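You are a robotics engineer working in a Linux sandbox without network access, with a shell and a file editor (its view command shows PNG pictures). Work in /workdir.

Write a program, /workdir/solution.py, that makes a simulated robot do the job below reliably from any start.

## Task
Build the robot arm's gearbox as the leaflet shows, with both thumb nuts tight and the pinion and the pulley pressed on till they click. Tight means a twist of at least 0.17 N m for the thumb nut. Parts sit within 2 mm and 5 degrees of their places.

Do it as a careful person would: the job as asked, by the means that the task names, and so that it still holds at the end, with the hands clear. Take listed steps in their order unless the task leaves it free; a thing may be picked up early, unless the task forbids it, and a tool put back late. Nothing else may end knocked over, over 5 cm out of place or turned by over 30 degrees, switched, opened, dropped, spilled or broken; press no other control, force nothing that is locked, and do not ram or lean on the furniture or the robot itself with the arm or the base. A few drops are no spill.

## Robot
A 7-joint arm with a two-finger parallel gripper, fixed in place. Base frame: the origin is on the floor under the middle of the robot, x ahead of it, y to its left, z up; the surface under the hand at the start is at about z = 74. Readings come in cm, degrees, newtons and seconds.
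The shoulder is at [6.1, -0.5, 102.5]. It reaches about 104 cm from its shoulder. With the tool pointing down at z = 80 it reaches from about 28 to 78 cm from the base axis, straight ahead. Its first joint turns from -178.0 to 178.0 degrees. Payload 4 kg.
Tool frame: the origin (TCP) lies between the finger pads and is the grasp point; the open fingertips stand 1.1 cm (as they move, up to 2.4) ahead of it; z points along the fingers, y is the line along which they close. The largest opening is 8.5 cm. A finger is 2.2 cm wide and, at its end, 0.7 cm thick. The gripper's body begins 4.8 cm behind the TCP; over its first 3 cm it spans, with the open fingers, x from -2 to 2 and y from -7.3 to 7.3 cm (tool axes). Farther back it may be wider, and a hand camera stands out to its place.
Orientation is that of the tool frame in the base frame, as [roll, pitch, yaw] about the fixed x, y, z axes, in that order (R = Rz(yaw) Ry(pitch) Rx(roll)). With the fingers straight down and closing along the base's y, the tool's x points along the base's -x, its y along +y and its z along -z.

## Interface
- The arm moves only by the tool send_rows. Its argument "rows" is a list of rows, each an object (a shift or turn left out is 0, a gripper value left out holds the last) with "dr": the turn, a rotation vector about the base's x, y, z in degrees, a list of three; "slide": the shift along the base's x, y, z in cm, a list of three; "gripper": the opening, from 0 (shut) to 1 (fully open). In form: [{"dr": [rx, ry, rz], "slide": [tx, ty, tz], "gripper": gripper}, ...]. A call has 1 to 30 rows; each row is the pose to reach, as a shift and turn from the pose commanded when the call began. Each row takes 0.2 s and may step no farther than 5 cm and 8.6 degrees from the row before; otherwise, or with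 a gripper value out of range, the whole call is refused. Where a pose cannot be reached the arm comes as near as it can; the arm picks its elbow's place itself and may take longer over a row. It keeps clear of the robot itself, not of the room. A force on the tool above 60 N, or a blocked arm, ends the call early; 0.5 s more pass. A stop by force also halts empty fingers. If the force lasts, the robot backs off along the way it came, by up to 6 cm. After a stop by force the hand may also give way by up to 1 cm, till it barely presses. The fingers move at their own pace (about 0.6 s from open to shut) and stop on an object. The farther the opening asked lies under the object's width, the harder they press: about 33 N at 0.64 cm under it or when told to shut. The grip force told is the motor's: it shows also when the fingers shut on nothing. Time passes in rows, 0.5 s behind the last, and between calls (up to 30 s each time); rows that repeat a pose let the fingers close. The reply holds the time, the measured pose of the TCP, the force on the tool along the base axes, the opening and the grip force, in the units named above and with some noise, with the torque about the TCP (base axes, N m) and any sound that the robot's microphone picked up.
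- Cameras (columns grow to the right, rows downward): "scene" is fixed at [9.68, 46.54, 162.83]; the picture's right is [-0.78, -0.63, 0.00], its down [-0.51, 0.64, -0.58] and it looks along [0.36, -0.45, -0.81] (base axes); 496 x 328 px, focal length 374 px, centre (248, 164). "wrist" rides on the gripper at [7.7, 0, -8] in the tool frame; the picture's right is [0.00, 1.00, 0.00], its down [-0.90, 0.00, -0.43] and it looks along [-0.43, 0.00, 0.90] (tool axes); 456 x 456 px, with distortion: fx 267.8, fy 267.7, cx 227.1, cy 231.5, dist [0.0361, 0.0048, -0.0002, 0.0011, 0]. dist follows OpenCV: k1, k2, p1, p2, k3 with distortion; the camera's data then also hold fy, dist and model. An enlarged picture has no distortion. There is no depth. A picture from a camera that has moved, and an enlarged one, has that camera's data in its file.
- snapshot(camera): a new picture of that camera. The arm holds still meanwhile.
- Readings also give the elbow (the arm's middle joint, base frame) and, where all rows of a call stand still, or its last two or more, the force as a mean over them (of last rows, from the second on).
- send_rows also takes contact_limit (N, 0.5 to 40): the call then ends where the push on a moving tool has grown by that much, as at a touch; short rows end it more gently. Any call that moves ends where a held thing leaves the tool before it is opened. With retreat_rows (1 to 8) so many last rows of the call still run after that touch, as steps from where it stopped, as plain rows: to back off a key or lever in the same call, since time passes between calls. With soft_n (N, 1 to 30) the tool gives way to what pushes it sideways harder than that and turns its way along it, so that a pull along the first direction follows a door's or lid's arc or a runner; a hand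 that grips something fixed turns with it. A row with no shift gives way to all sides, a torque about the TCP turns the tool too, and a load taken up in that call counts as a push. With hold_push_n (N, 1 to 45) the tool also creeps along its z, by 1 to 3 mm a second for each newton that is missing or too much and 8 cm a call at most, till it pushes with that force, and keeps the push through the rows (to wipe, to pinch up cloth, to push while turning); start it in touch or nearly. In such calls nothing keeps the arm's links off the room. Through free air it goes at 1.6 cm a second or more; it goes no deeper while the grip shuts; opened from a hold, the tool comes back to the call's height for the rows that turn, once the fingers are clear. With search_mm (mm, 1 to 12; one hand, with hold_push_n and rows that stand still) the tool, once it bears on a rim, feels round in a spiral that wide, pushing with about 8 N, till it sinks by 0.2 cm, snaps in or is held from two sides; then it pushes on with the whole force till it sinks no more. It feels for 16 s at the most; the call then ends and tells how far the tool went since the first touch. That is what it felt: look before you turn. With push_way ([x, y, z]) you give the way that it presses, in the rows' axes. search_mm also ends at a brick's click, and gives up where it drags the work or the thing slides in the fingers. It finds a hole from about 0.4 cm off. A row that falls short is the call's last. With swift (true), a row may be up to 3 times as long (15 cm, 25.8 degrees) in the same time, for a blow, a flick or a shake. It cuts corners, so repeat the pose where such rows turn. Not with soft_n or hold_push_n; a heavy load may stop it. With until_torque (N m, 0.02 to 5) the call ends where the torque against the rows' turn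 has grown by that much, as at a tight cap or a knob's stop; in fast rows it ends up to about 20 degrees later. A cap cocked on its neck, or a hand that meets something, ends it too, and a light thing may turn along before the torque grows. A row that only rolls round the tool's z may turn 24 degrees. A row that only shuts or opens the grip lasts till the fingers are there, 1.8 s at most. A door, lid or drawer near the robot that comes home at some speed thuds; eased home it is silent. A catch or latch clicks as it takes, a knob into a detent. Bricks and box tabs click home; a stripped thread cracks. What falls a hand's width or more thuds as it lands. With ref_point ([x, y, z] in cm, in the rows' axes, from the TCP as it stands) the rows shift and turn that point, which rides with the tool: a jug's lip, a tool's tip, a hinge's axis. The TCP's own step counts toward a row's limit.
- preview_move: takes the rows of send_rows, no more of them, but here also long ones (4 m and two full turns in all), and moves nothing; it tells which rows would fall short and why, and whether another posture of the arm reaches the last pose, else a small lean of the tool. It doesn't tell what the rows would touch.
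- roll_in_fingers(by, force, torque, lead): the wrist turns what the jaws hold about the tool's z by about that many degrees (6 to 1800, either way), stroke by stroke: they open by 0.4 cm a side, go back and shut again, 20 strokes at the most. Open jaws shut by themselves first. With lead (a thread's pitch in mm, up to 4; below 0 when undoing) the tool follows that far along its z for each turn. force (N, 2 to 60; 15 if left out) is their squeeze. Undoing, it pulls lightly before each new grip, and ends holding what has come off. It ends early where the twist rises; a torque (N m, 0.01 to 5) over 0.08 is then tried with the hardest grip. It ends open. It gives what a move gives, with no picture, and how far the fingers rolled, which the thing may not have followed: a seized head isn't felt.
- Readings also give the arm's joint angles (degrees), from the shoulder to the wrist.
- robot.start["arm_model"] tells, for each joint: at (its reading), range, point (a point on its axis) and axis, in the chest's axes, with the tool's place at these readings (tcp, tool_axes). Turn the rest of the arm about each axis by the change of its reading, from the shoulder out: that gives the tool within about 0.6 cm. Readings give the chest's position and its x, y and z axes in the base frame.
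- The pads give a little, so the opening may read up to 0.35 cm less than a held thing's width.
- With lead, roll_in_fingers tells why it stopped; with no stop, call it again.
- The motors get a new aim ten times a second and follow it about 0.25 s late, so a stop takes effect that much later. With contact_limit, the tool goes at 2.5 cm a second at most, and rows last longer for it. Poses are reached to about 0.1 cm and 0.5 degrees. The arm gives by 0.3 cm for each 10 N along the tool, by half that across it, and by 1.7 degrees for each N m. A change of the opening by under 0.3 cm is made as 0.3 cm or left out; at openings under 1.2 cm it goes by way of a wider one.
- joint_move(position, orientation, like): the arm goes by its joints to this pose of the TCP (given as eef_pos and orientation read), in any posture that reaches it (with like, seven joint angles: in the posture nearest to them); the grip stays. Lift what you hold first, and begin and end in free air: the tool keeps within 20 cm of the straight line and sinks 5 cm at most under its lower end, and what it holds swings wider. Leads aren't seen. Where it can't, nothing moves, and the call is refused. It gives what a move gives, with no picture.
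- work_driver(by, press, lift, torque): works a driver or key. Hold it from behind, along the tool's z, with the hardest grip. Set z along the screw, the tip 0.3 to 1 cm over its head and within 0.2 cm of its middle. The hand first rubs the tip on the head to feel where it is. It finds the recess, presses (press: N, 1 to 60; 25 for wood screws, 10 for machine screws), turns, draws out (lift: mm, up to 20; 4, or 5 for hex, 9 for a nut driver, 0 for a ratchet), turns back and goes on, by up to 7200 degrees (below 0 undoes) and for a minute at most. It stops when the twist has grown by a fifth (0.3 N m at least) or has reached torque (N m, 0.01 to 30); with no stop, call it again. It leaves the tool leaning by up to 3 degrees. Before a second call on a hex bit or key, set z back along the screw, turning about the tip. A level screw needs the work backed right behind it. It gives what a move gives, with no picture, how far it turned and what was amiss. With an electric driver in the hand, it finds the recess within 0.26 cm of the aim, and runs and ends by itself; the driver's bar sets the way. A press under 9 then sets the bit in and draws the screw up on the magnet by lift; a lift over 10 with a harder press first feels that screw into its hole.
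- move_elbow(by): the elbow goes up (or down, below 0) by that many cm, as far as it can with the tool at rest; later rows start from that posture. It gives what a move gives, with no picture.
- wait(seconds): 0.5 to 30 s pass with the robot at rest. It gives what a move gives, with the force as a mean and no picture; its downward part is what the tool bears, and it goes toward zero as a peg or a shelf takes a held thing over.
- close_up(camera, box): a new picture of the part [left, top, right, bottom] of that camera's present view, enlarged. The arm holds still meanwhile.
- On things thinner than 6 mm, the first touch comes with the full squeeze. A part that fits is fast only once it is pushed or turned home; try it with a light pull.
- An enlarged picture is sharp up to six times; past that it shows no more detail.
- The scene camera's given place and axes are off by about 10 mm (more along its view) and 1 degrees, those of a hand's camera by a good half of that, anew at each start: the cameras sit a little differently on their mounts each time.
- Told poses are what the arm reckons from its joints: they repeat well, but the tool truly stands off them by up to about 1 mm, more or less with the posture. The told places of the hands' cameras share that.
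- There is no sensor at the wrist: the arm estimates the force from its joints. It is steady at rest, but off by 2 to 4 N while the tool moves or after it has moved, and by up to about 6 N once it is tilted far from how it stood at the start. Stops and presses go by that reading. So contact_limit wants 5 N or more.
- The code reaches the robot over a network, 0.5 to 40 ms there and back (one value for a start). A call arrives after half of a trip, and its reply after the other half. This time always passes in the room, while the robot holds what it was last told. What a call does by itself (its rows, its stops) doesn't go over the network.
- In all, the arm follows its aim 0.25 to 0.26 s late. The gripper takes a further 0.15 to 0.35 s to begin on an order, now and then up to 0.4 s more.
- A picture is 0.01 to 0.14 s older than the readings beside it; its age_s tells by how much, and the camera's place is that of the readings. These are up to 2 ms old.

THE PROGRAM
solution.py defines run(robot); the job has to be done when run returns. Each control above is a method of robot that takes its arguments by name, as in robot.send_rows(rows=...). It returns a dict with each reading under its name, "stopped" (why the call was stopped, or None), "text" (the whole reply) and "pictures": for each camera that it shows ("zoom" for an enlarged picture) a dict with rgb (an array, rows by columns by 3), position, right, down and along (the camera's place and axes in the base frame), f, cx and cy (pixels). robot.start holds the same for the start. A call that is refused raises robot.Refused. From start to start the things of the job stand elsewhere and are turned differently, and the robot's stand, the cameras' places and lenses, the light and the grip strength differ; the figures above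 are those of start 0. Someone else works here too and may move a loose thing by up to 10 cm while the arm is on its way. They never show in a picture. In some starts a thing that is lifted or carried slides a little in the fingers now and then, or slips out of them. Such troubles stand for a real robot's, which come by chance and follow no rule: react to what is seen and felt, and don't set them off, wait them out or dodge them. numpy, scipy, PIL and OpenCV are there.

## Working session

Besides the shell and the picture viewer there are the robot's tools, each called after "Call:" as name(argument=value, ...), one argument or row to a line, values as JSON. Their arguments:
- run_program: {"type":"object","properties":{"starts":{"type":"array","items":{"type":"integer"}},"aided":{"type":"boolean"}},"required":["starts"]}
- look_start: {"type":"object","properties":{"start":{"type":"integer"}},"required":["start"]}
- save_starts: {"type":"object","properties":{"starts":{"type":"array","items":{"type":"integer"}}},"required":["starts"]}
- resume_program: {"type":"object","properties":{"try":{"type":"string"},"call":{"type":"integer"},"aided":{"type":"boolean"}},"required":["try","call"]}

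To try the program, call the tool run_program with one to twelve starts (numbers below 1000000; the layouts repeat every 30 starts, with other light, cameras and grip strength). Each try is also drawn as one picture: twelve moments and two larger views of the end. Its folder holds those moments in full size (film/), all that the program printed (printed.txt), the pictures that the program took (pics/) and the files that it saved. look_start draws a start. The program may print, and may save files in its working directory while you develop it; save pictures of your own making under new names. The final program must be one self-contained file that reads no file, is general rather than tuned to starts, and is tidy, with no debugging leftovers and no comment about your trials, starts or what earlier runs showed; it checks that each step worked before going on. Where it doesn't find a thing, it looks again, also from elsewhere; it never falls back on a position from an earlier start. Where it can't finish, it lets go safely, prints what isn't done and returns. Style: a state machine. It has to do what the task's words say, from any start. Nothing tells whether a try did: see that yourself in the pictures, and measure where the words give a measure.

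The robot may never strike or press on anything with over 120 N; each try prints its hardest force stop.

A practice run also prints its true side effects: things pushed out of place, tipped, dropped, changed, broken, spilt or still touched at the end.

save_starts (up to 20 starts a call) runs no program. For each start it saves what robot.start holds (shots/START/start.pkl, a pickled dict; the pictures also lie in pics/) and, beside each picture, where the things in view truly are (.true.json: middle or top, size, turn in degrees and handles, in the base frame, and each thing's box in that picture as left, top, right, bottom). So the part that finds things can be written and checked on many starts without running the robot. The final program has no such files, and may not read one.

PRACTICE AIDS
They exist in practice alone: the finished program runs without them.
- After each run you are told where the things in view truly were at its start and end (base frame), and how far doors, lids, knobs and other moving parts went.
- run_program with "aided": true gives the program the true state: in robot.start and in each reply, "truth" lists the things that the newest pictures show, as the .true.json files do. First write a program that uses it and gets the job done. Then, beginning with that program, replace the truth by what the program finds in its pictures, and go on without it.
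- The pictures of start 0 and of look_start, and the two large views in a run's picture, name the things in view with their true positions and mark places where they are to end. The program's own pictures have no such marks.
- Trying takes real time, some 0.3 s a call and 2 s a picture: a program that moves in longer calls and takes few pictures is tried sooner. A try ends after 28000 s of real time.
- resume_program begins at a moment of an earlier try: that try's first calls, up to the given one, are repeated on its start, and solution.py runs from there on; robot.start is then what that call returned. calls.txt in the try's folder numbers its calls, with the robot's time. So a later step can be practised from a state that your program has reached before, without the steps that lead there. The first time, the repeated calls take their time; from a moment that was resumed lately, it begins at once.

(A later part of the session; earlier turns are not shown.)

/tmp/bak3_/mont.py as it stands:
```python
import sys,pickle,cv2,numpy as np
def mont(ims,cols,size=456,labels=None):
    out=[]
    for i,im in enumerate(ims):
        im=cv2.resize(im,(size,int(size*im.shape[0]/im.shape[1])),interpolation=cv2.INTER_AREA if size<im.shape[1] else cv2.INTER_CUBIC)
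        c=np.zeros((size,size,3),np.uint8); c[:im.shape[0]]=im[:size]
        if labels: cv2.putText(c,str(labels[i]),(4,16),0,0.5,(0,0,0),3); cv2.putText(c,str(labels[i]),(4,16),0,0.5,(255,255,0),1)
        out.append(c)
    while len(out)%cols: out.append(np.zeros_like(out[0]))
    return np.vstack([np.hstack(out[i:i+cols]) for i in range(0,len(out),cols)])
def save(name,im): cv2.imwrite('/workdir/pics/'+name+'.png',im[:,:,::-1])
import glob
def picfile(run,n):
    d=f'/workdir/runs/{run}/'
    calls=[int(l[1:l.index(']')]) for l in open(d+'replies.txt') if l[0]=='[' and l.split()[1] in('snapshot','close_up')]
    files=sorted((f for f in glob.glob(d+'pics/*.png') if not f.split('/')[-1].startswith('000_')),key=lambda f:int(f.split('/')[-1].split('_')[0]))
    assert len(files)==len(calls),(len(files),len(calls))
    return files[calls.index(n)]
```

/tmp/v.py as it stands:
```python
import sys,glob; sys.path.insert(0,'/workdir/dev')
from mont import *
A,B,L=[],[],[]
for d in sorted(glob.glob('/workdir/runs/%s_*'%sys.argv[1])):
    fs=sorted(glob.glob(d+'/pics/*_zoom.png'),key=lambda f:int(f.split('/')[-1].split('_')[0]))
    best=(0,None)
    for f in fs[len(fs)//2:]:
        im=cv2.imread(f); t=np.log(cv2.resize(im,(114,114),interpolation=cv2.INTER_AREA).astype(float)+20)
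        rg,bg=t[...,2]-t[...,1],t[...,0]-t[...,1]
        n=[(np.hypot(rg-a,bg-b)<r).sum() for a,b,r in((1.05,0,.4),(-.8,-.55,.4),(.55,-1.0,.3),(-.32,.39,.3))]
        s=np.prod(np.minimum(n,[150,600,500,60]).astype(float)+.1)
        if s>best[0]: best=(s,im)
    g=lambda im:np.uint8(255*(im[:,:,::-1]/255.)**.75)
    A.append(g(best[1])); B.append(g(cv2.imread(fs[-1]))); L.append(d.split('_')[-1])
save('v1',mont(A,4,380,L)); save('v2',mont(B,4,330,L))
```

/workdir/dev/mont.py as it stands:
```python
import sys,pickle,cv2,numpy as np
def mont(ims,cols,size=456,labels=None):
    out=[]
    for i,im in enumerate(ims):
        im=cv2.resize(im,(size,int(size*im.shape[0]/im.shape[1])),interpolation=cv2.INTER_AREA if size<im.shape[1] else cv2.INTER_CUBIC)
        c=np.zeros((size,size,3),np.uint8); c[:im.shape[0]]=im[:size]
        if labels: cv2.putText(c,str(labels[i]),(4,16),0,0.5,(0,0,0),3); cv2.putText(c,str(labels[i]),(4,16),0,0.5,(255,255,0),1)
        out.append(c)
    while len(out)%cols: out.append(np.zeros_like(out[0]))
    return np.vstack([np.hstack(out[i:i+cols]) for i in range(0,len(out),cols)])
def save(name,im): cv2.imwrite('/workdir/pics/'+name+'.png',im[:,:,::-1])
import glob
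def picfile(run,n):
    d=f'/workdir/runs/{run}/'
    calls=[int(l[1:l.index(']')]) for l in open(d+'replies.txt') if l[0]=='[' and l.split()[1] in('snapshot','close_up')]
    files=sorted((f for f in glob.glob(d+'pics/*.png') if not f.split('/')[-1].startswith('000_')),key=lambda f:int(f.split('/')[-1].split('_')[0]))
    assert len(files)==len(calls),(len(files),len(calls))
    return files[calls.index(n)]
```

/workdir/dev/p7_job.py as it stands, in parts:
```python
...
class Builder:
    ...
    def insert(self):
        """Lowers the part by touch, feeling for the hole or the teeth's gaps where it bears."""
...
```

```bash
cd /workdir/runs; grep -v "send_rows$\|close_up$\|snapshot$" 052_start116/calls.txt | head -20; python - <<'E'
for s in (116,117):
    L=[l.split() for l in open(f'/workdir/runs/052_start{s}/calls.txt')]
    T=[float(l[1]) for l in L]
    row=lambda a,b:' '.join(f"{L[i][0]}:{L[i][3][:4]}:{T[i]-T[i-1]:.1f}" for i in range(a,b))
    print(s,'start',row(62,135 if s==116 else 100)); print(s,'end',row(len(L)-22,len(L)))
E
timeout 300 python /tmp/v.py 052
```

```text
1 7.5 s joint_move
388 635.2 s roll_in_fingers
390 706.8 s roll_in_fingers
392 755.4 s roll_in_fingers
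394 768.0 s roll_in_fingers
417 859.1 s roll_in_fingers
419 931.2 s roll_in_fingers
421 970.5 s roll_in_fingers
423 983.3 s roll_in_fingers
116 start 63:send:2.1 64:snap:0.1 65:clos:0.0 66:clos:0.5 67:clos:0.6 68:send:2.1 69:send:3.1 70:clos:0.1 71:send:1.2 72:send:1.5 73:send:1.1 74:send:1.2 75:send:3.3 76:send:1.7 77:snap:0.0 78:clos:0.1 79:send:2.2 80:clos:0.0 81:send:3.3 82:clos:0.1 83:send:3.0 84:send:3.1 85:clos:0.0 86:send:5.6 87:send:1.3 88:clos:0.1 89:send:2.4 90:send:1.5 91:send:1.3 92:clos:0.0 93:send:1.2 94:send:3.4 95:clos:0.0 96:clos:0.1 97:send:0.8 98:send:2.7 99:send:0.7 100:send:1.8 101:send:4.9 102:send:1.1 103:send:1.9 104:send:0.8 105:send:1.1 106:send:3.0 107:send:3.3 108:send:1.9 109:send:1.1 110:clos:0.1 111:send:3.8 112:send:2.2 113:clos:0.0 114:send:2.9 115:send:2.5 116:send:1.3 117:clos:0.0 118:send:1.2 119:send:2.5 120:clos:0.1 121:clos:0.0 122:send:0.8 123:send:3.2 124:send:0.8 125:send:3.1 126:send:1.5 127:send:2.6 128:send:1.4 129:clos:0.0 130:send:3.1 131:send:2.1 132:clos:0.0 133:send:2.5 134:send:2.5 135:send:1.3
116 end 452:send:1.5 453:send:1.6 454:clos:0.0 455:send:1.2 456:send:2.9 457:clos:0.0 458:clos:0.2 459:send:1.5 460:send:0.7 461:send:0.8 462:send:2.9 463:send:1.3 464:send:1.5 465:send:0.8 466:send:1.3 467:send:2.8 468:send:3.3 469:send:3.3 470:send:2.0 471:send:1.4 472:clos:0.0 473:send:2.3
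117 start 63:snap:0.0 64:clos:0.0 65:send:2.5 66:send:3.5 67:clos:0.1 68:send:1.1 69:send:1.5 70:send:1.4 71:clos:0.0 72:send:1.1 73:send:3.8 74:clos:0.0 75:clos:0.2 76:send:0.7 77:send:2.7 78:send:0.8 79:send:1.8 80:send:4.1 81:send:1.1 82:send:1.5 83:send:0.7 84:send:1.1 85:send:2.8 86:send:3.3 87:send:1.9 88:send:1.3 89:clos:0.0 90:send:3.4 91:send:4.9 92:clos:0.0 93:send:2.8 94:send:2.6 95:send:1.1 96:clos:0.0 97:send:1.2 98:send:5.4 99:clos:0.1 100:clos:0.1
117 end 420:send:1.8 421:send:1.5 422:send:1.6 423:clos:0.1 424:send:1.1 425:send:5.4 426:clos:0.1 427:clos:0.1 428:send:1.5 429:send:0.7 430:send:0.8 431:send:3.4 432:send:1.1 433:send:1.5 434:send:0.8 435:send:1.1 436:send:3.2 437:send:3.3 438:send:1.9 439:send:1.4 440:clos:0.0 441:send:3.8
```

View /workdir/pics/v1.png

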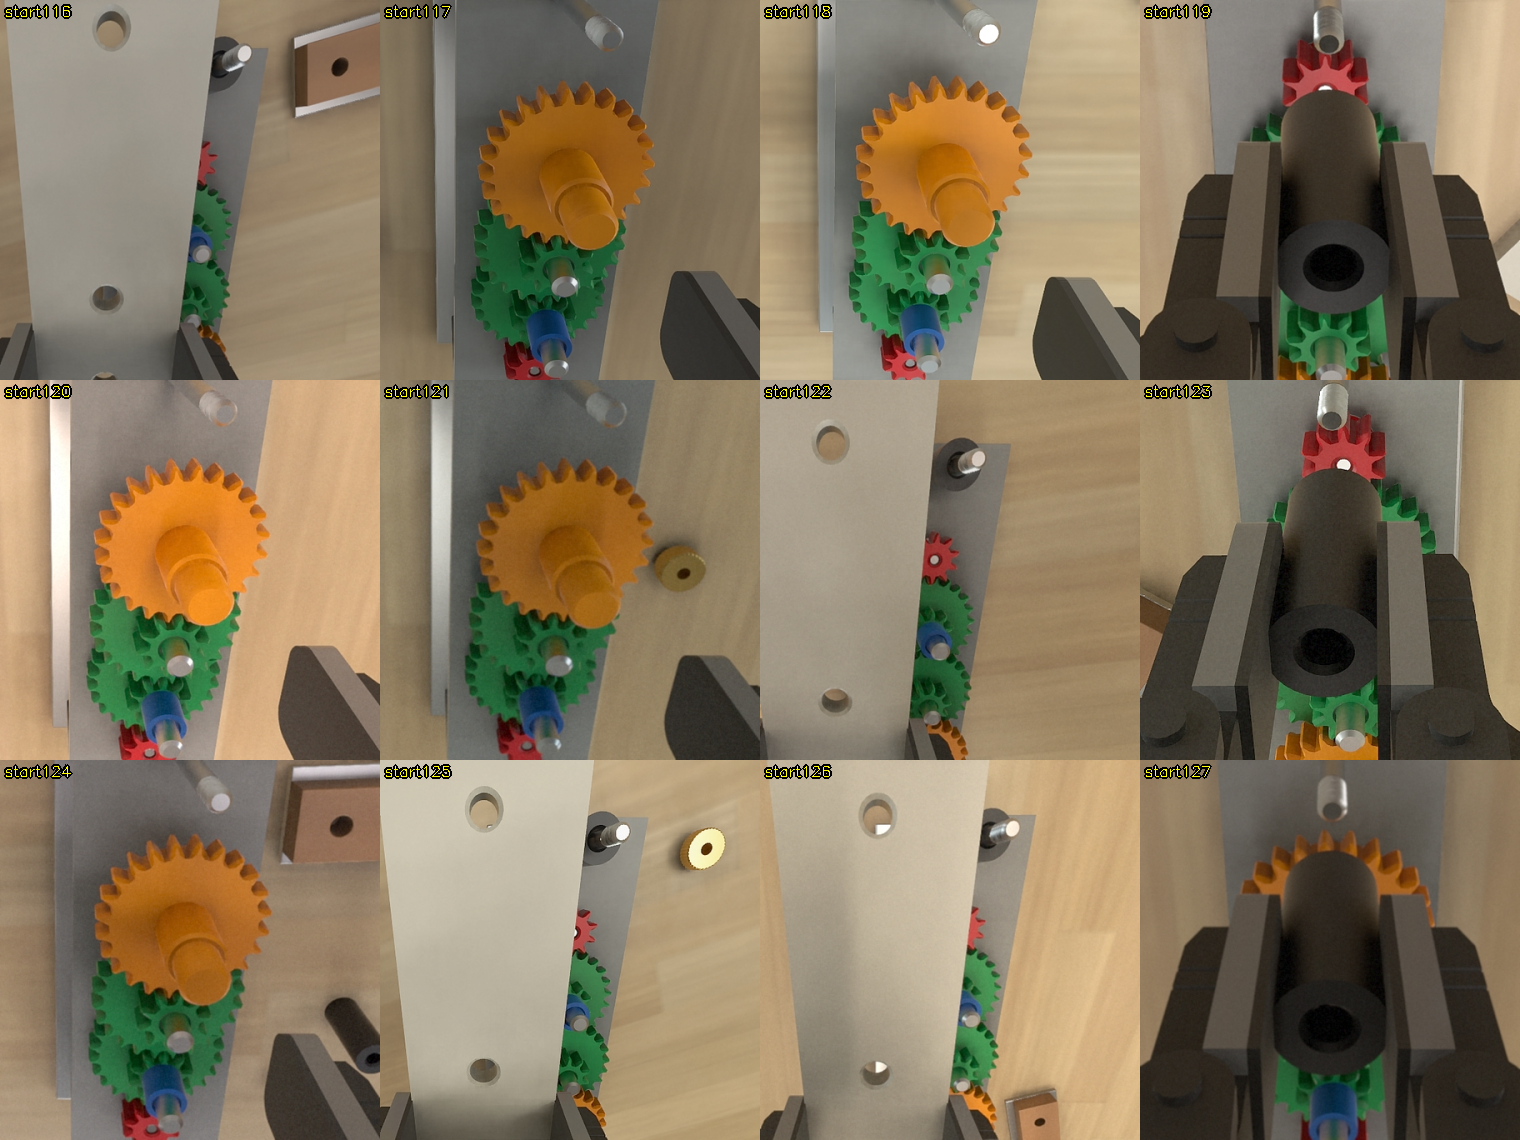

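View /workdir/pics/v2.png

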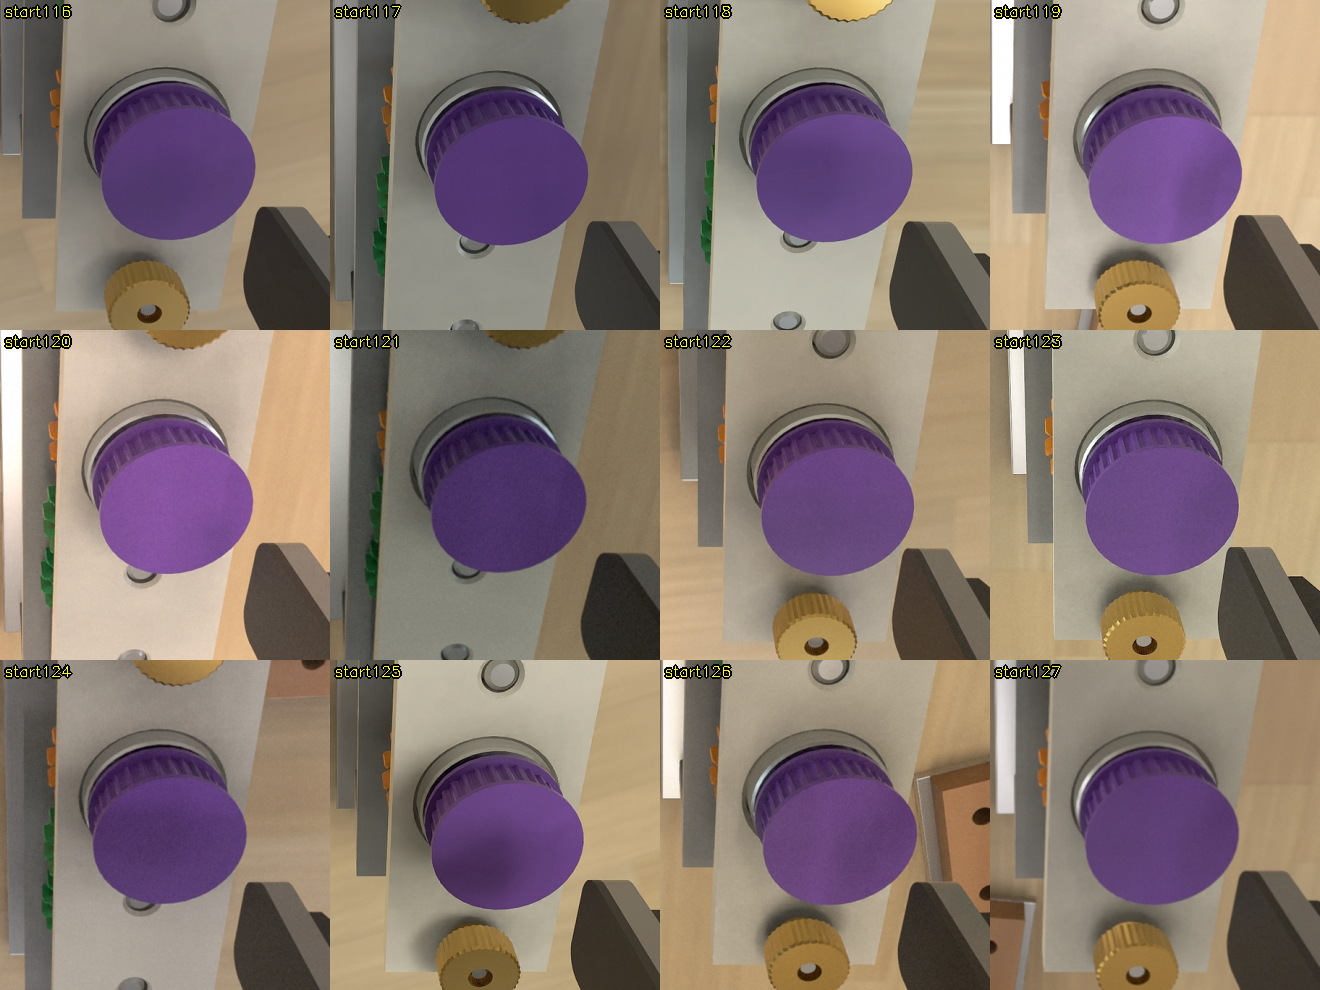

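```bash
cd /workdir && md5sum solution.py dev/final_v4.py && wc -l solution.py && cat /tmp/v3.py; ls -d */ | head -30; ls -d *052* */052* 2>/dev/null | head -20
```

```text
c89fb53cfcb3e4c94fc553e5e2f47331  solution.py
c89fb53cfcb3e4c94fc553e5e2f47331  dev/final_v4.py
2260 solution.py
import sys,glob; sys.path.insert(0,'/workdir/dev')
from mont import *
A,L=[],[]
for s in (104,110):
    fs=sorted(glob.glob(f'/workdir/runs/051_start{s}/pics/*_zoom.png'),key=lambda f:int(f.split('/')[-1].split('_')[0]))
    R=[]
    for f in fs[len(fs)//2:]:
        im=cv2.imread(f); t=np.log(cv2.resize(im,(114,114),interpolation=cv2.INTER_AREA).astype(float)+20)
        rg,bg=t[...,2]-t[...,1],t[...,0]-t[...,1]
        if (bg>0.3).sum()>25 and ((bg>0.3)&(rg<0)).sum()>25 and ((rg<-.4)&(bg<0)).sum()>150: R.append(f)
    for f in R[-3:]: A.append(np.uint8(255*(cv2.imread(f)[:,:,::-1]/255.)**.75)); L.append(f'{s} '+f.split('/')[-1])
save('v3',mont(A,3,300,L))
# true end places as told by the run: frame (x, y, turn), then parts (x, y, z)
END={103:((51.4,1.4,-94),"51.6 3.6 81.9;51.4 .2 81.9;51.4 .2 82.6;51.6 3.6 81.4;51.1 -3.2 84.7;50.8 -7.8 82;51.5 1.4 84.4;51.1 -3.1 84.9;50.7 -7.8 85.6;52.1 10.6 85.6;51.1 -3.2 86.3"),
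104:((47.5,15.1,127),"48.9 13.4 81.9;46.8 16.1 81.9;46.8 16.1 82.6;48.9 13.4 81.4;44.8 18.7 84.7;47.6 15.1 84.4;44.8 18.7 84.9;42 22.4 85.6;53.1 7.8 85.6;44.8 18.7 86.3"),
105:((45.2,8.6,-167),"47.4 9.1 81.9;44.1 8.3 81.9;47.4 9.1 81.4;44.1 8.3 82.6;40.8 7.5 84.7;54.2 10.6 82;36.3 6.5 82;45.2 8.5 84.4;40.8 7.5 84.9;50.7 9.8 81;54.2 10.7 85.6;36.3 6.4 85.6;40.8 7.5 86.3"),
106:((60,8.9,73),"59.4 6.8 81.9;60.4 10.1 81.9;59.4 6.8 81.4;60.3 10 82.6;61.3 13.3 84.7;57.3 .2 82;60 8.9 84.4;61.3 13.3 84.9;57.3 .2 85.6;62.7 17.7 85.6;61.3 13.3 86.3"),
107:((43.1,10.7,169),"45.3 10.3 81.9;41.9 10.9 81.9;45.3 10.3 81.4;41.9 10.9 82.6;38.6 11.5 84.7;43.1 10.7 84.4;38.6 11.5 84.9;34.1 12.4 85.6;52.2 9 85.6;38.6 11.5 86.3"),
108:((57.4,22.9,-91),"57.4 21.7 81.9;57.4 25.1 81.4;57.3 21.7 82.6;57.2 18.3 84.7;57.2 13.7 82;57.3 22.9 84.4;57.3 18.3 84.9;57.5 32.1 85.6;57.2 13.7 85.6;57.2 18.3 86.3"),
109:((57.6,18,-90),"57.6 20.2 81.9;57.6 16.8 81.9;57.6 20.2 81.4;57.6 16.8 82.6;57.6 13.4 84.7;57.6 27.2 82;57.6 8.8 82;57.6 18 84.4;57.6 13.4 84.9;57.6 23.6 81;57.6 27.2 85.6;57.6 8.8 85.6;57.6 13.4 86.3"),
110:((55.3,25.8,-176),"54.2 25.7 81.9;57.6 25.9 81.4;54.2 25.7 82.6;50.8 25.5 84.7;46.2 25.2 82;64.5 26.4 82;55.3 25.8 84.4;50.8 25.5 84.9;60.9 26.1 81;46.2 25.2 85.6;64.5 26.4 85.6;50.8 25.5 86.3"),
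112:((52.3,22.9,-90),"52.3 25.1 81.9;52.3 21.7 81.9;52.3 25.1 81.4;52.3 21.7 82.6;52.3 18.3 84.7;52.4 32.1 82;52.3 22.9 84.4;52.3 18.4 84.9;52.4 32.1 85.6;52.2 13.7 85.6;52.3 18.3 86.3"),
113:((57.5,18,-90),"57.5 20.2 81.9;57.5 16.8 81.9;57.5 20.2 81.4;57.6 16.8 82.6;57.5 13.4 84.7;57.6 8.8 82;57.6 18 84.4;57.5 13.4 84.9;57.6 8.8 85.6;57.5 27.2 85.6;57.5 13.4 86.3"),
114:((45.4,2.6,23),"43.4 1.8 81.9;46.5 3.1 81.9;43.4 1.8 81.4;46.5 3.1 82.6;49.7 4.4 84.7;45.4 2.6 84.4;49.7 4.4 84.9;53.9 6.2 85.6;36.9 -.9 85.6;49.7 4.4 86.3"),
115:((44.5,11,-6),"42.3 11.2 81.9;45.7 10.9 81.9;42.3 11.2 81.4;45.6 10.9 82.6;49.1 10.5 84.7;35.3 11.9 82;44.5 11 84.4;49.1 10.5 84.9;38.9 11.6 81;35.3 12 85.6;53.6 10.1 85.6;49.1 10.5 86.3")}
SEATS=np.array([(x,0,z) for x,z in[(-5.6,81),(-2.2,81.9),(1.2,81.9),(4.6,81.9),(-2.2,81.45),(1.2,82.65),(4.6,84.7),(-9.2,82.05),(9.2,82.05),(0,84.4),(-9.2,85.6),(9.2,85.6),(4.6,84.9),(4.6,86.25)]])
for s,((x,y,a),t) in END.items():
    P=np.array([[float(v) for v in p.split()] for p in t.split(';')]); c,n=np.cos(np.radians(a)),np.sin(np.radians(a))
    Q=(P-[x,y,0])@np.array([[c,-n,0],[n,c,0],[0,0,1]])
    print(s,len(P),'worst mm %.1f'%(10*np.linalg.norm(Q[:,None]-SEATS,axis=2).min(1).max()))
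__pycache__/
dev/
pics/
runs/
shots/
start0/
runs/052_start116
runs/052_start117
runs/052_start118
runs/052_start119
runs/052_start120
runs/052_start121
runs/052_start122
runs/052_start123
runs/052_start124
runs/052_start125
runs/052_start126
runs/052_start127
```

```bash
cd /workdir && cat /tmp/v.py; grep -nE "open\(|np\.load|pickle|imread|imwrite|truth|TODO|debug" solution.py | head
```

```text
import sys,glob; sys.path.insert(0,'/workdir/dev')
from mont import *
A,B,L=[],[],[]
for d in sorted(glob.glob('/workdir/runs/%s_*'%sys.argv[1])):
    fs=sorted(glob.glob(d+'/pics/*_zoom.png'),key=lambda f:int(f.split('/')[-1].split('_')[0]))
    best=(0,None)
    for f in fs[len(fs)//2:]:
        im=cv2.imread(f); t=np.log(cv2.resize(im,(114,114),interpolation=cv2.INTER_AREA).astype(float)+20)
        rg,bg=t[...,2]-t[...,1],t[...,0]-t[...,1]
        n=[(np.hypot(rg-a,bg-b)<r).sum() for a,b,r in((1.05,0,.4),(-.8,-.55,.4),(.55,-1.0,.3),(-.32,.39,.3))]
        s=np.prod(np.minimum(n,[150,600,500,60]).astype(float)+.1)
        if s>best[0]: best=(s,im)
    g=lambda im:np.uint8(255*(im[:,:,::-1]/255.)**.75)
    A.append(g(best[1])); B.append(g(cv2.imread(fs[-1]))); L.append(d.split('_')[-1])
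save('v1',mont(A,4,380,L)); save('v2',mont(B,4,330,L))
```

```bash
cd /workdir && cat > /tmp/v4.py <<'E'
import sys,glob; sys.path.insert(0,'/workdir/dev')
from mont import *
A,L=[],[]
for s in (119,123):
    fs=sorted(glob.glob(f'/workdir/runs/052_start{s}/pics/*_zoom.png'),key=lambda f:int(f.split('/')[-1].split('_')[0]))
    R=[]
    for f in fs[len(fs)//2:]:
        im=cv2.imread(f); t=np.log(cv2.resize(im,(114,114),interpolation=cv2.INTER_AREA).astype(float)+20)
        rg,bg=t[...,2]-t[...,1],t[...,0]-t[...,1]
        if (bg>0.3).sum()>25 and ((bg>0.3)&(rg<0)).sum()>25 and ((rg<-.4)&(bg<0)).sum()>150: R.append(f)
    for f in R[-4:]: A.append(np.uint8(255*(cv2.imread(f)[:,:,::-1]/255.)**.75)); L.append(f'{s} '+f.split('/')[-1])
save('v4',mont(A,4,340,L))
E
python3 /tmp/v4.py; ls pics/v4.png; ls runs/052_start116; for s in $(seq 116 127); do echo "== $s"; tail -n 4 runs/052_start$s/printed.txt; done
```

```text
pics/v4.png
calls.txt
film
film.png
pics
printed.txt
solution.py
== 116
pinion: the fingers missed the pinion
The gearbox is built.
== 117
The gearbox is built.
== 118
The gearbox is built.
== 119
pinion: the fingers missed the pinion
The gearbox is built.
== 120
bearing: the bearing did not come up
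The gearbox is built.
== 121
spacer on axle 3: the fingers missed the long spacer
gear on axle 2: stopped in row 5: the held thing left the tool; the commanded pose is now the measured one
The gearbox is built.
== 122
The gearbox is built.
== 123
bridge: the fingers could not get round the bridge
The gearbox is built.
== 124
The gearbox is built.
== 125
axle 3: stopped in row 9: the held thing left the tool; the commanded pose is now the measured one
spacer on axle 2: the short spacer is not where it was
spacer on axle 1: stopped in row 8: the held thing left the tool; the commanded pose is now the measured one
The gearbox is built.
== 126
The gearbox is built.
== 127
The gearbox is built.
```

View /workdir/pics/v4.png

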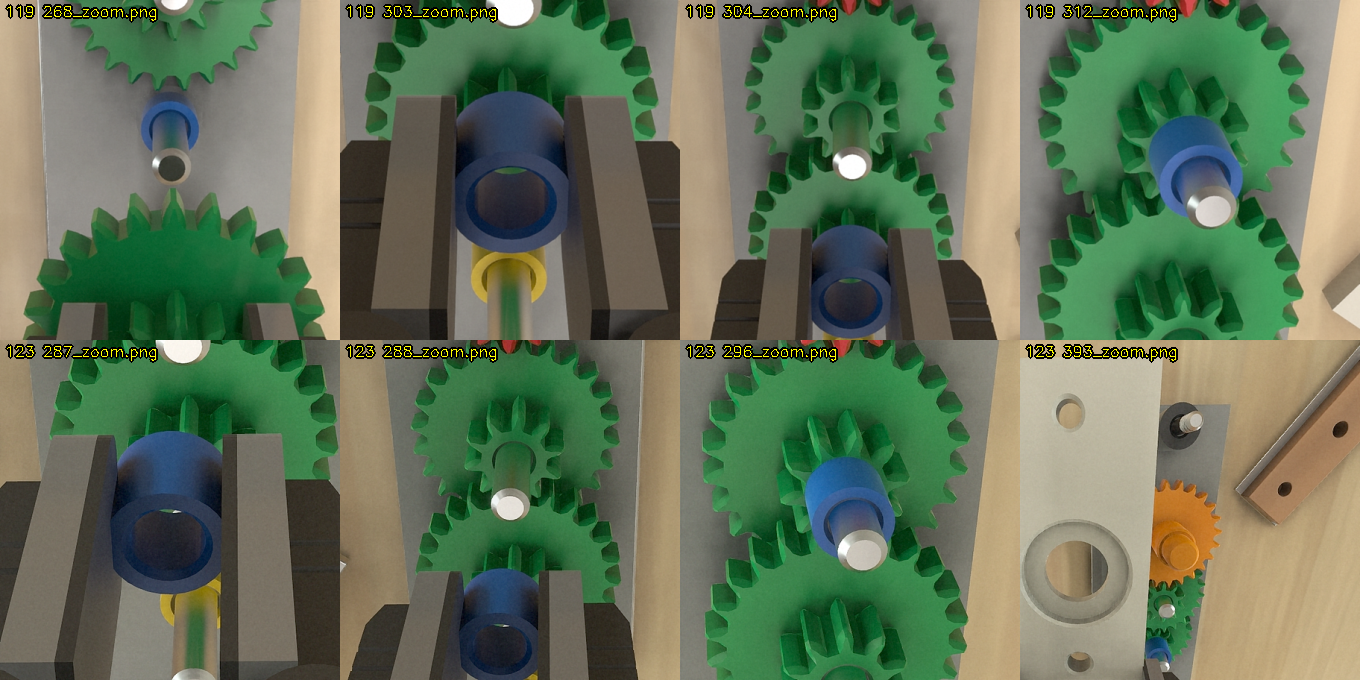

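```bash
cd /workdir && for d in runs/051_* runs/052_*; do sed "s|^|$(basename $d): |" $d/printed.txt; done > /tmp/all.txt; grep -v "gearbox is built" /tmp/all.txt | cut -c1-130; echo; echo built: $(grep -c "gearbox is built" /tmp/all.txt); echo left: $(grep -c "left the tool" /tmp/all.txt) in $(grep "left the tool" /tmp/all.txt | cut -d: -f1 | sort -u | wc -l); md5sum runs/05[12]_*/solution.py | cut -d' ' -f1 | sort | uniq -c
```

```text
051_start103: gear on axle 2: stopped in row 9: the held thing left the tool; the commanded pose is now the measured one
051_start103: bearing: stopped in row 6: the held thing left the tool; the commanded pose is now the measured one
051_start104: spacer on axle 1: stopped in row 9: the held thing left the tool; the commanded pose is now the measured one
051_start104: bearing: the bearing did not come up
051_start105: gear on axle 1: the fingers missed the double gear
051_start105: spacer on axle 1: stopped in row 8: the held thing left the tool; the commanded pose is now the measured one
051_start106: pillar 2: the gearbox was not where it had been
051_start107: pinion: the fingers missed the pinion
051_start112: axle 3: the axle did not come up
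051_start113: axle 3: the axle met something on its way down
051_start113: bridge: stopped in row 5: the held thing left the tool; the commanded pose is now the measured one
051_start114: spacer on axle 1: stopped in row 8: the held thing left the tool; the commanded pose is now the measured one
051_start114: bridge: stopped in row 5: the held thing left the tool; the commanded pose is now the measured one
052_start116: pinion: the fingers missed the pinion
052_start119: pinion: the fingers missed the pinion
052_start120: bearing: the bearing did not come up
052_start121: spacer on axle 3: the fingers missed the long spacer
052_start121: gear on axle 2: stopped in row 5: the held thing left the tool; the commanded pose is now the measured one
052_start123: bridge: the fingers could not get round the bridge
052_start125: axle 3: stopped in row 9: the held thing left the tool; the commanded pose is now the measured one
052_start125: axle 3: stopped in row 9: the held thing left the tool; the commanded pose is now the measured one
052_start125: spacer on axle 2: the short spacer is not where it was
052_start125: spacer on axle 1: stopped in row 8: the held thing left the tool; the commanded pose is now the measured one

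built: 24
left: 11 in 7
     24 c89fb53cfcb3e4c94fc553e5e2f47331
```

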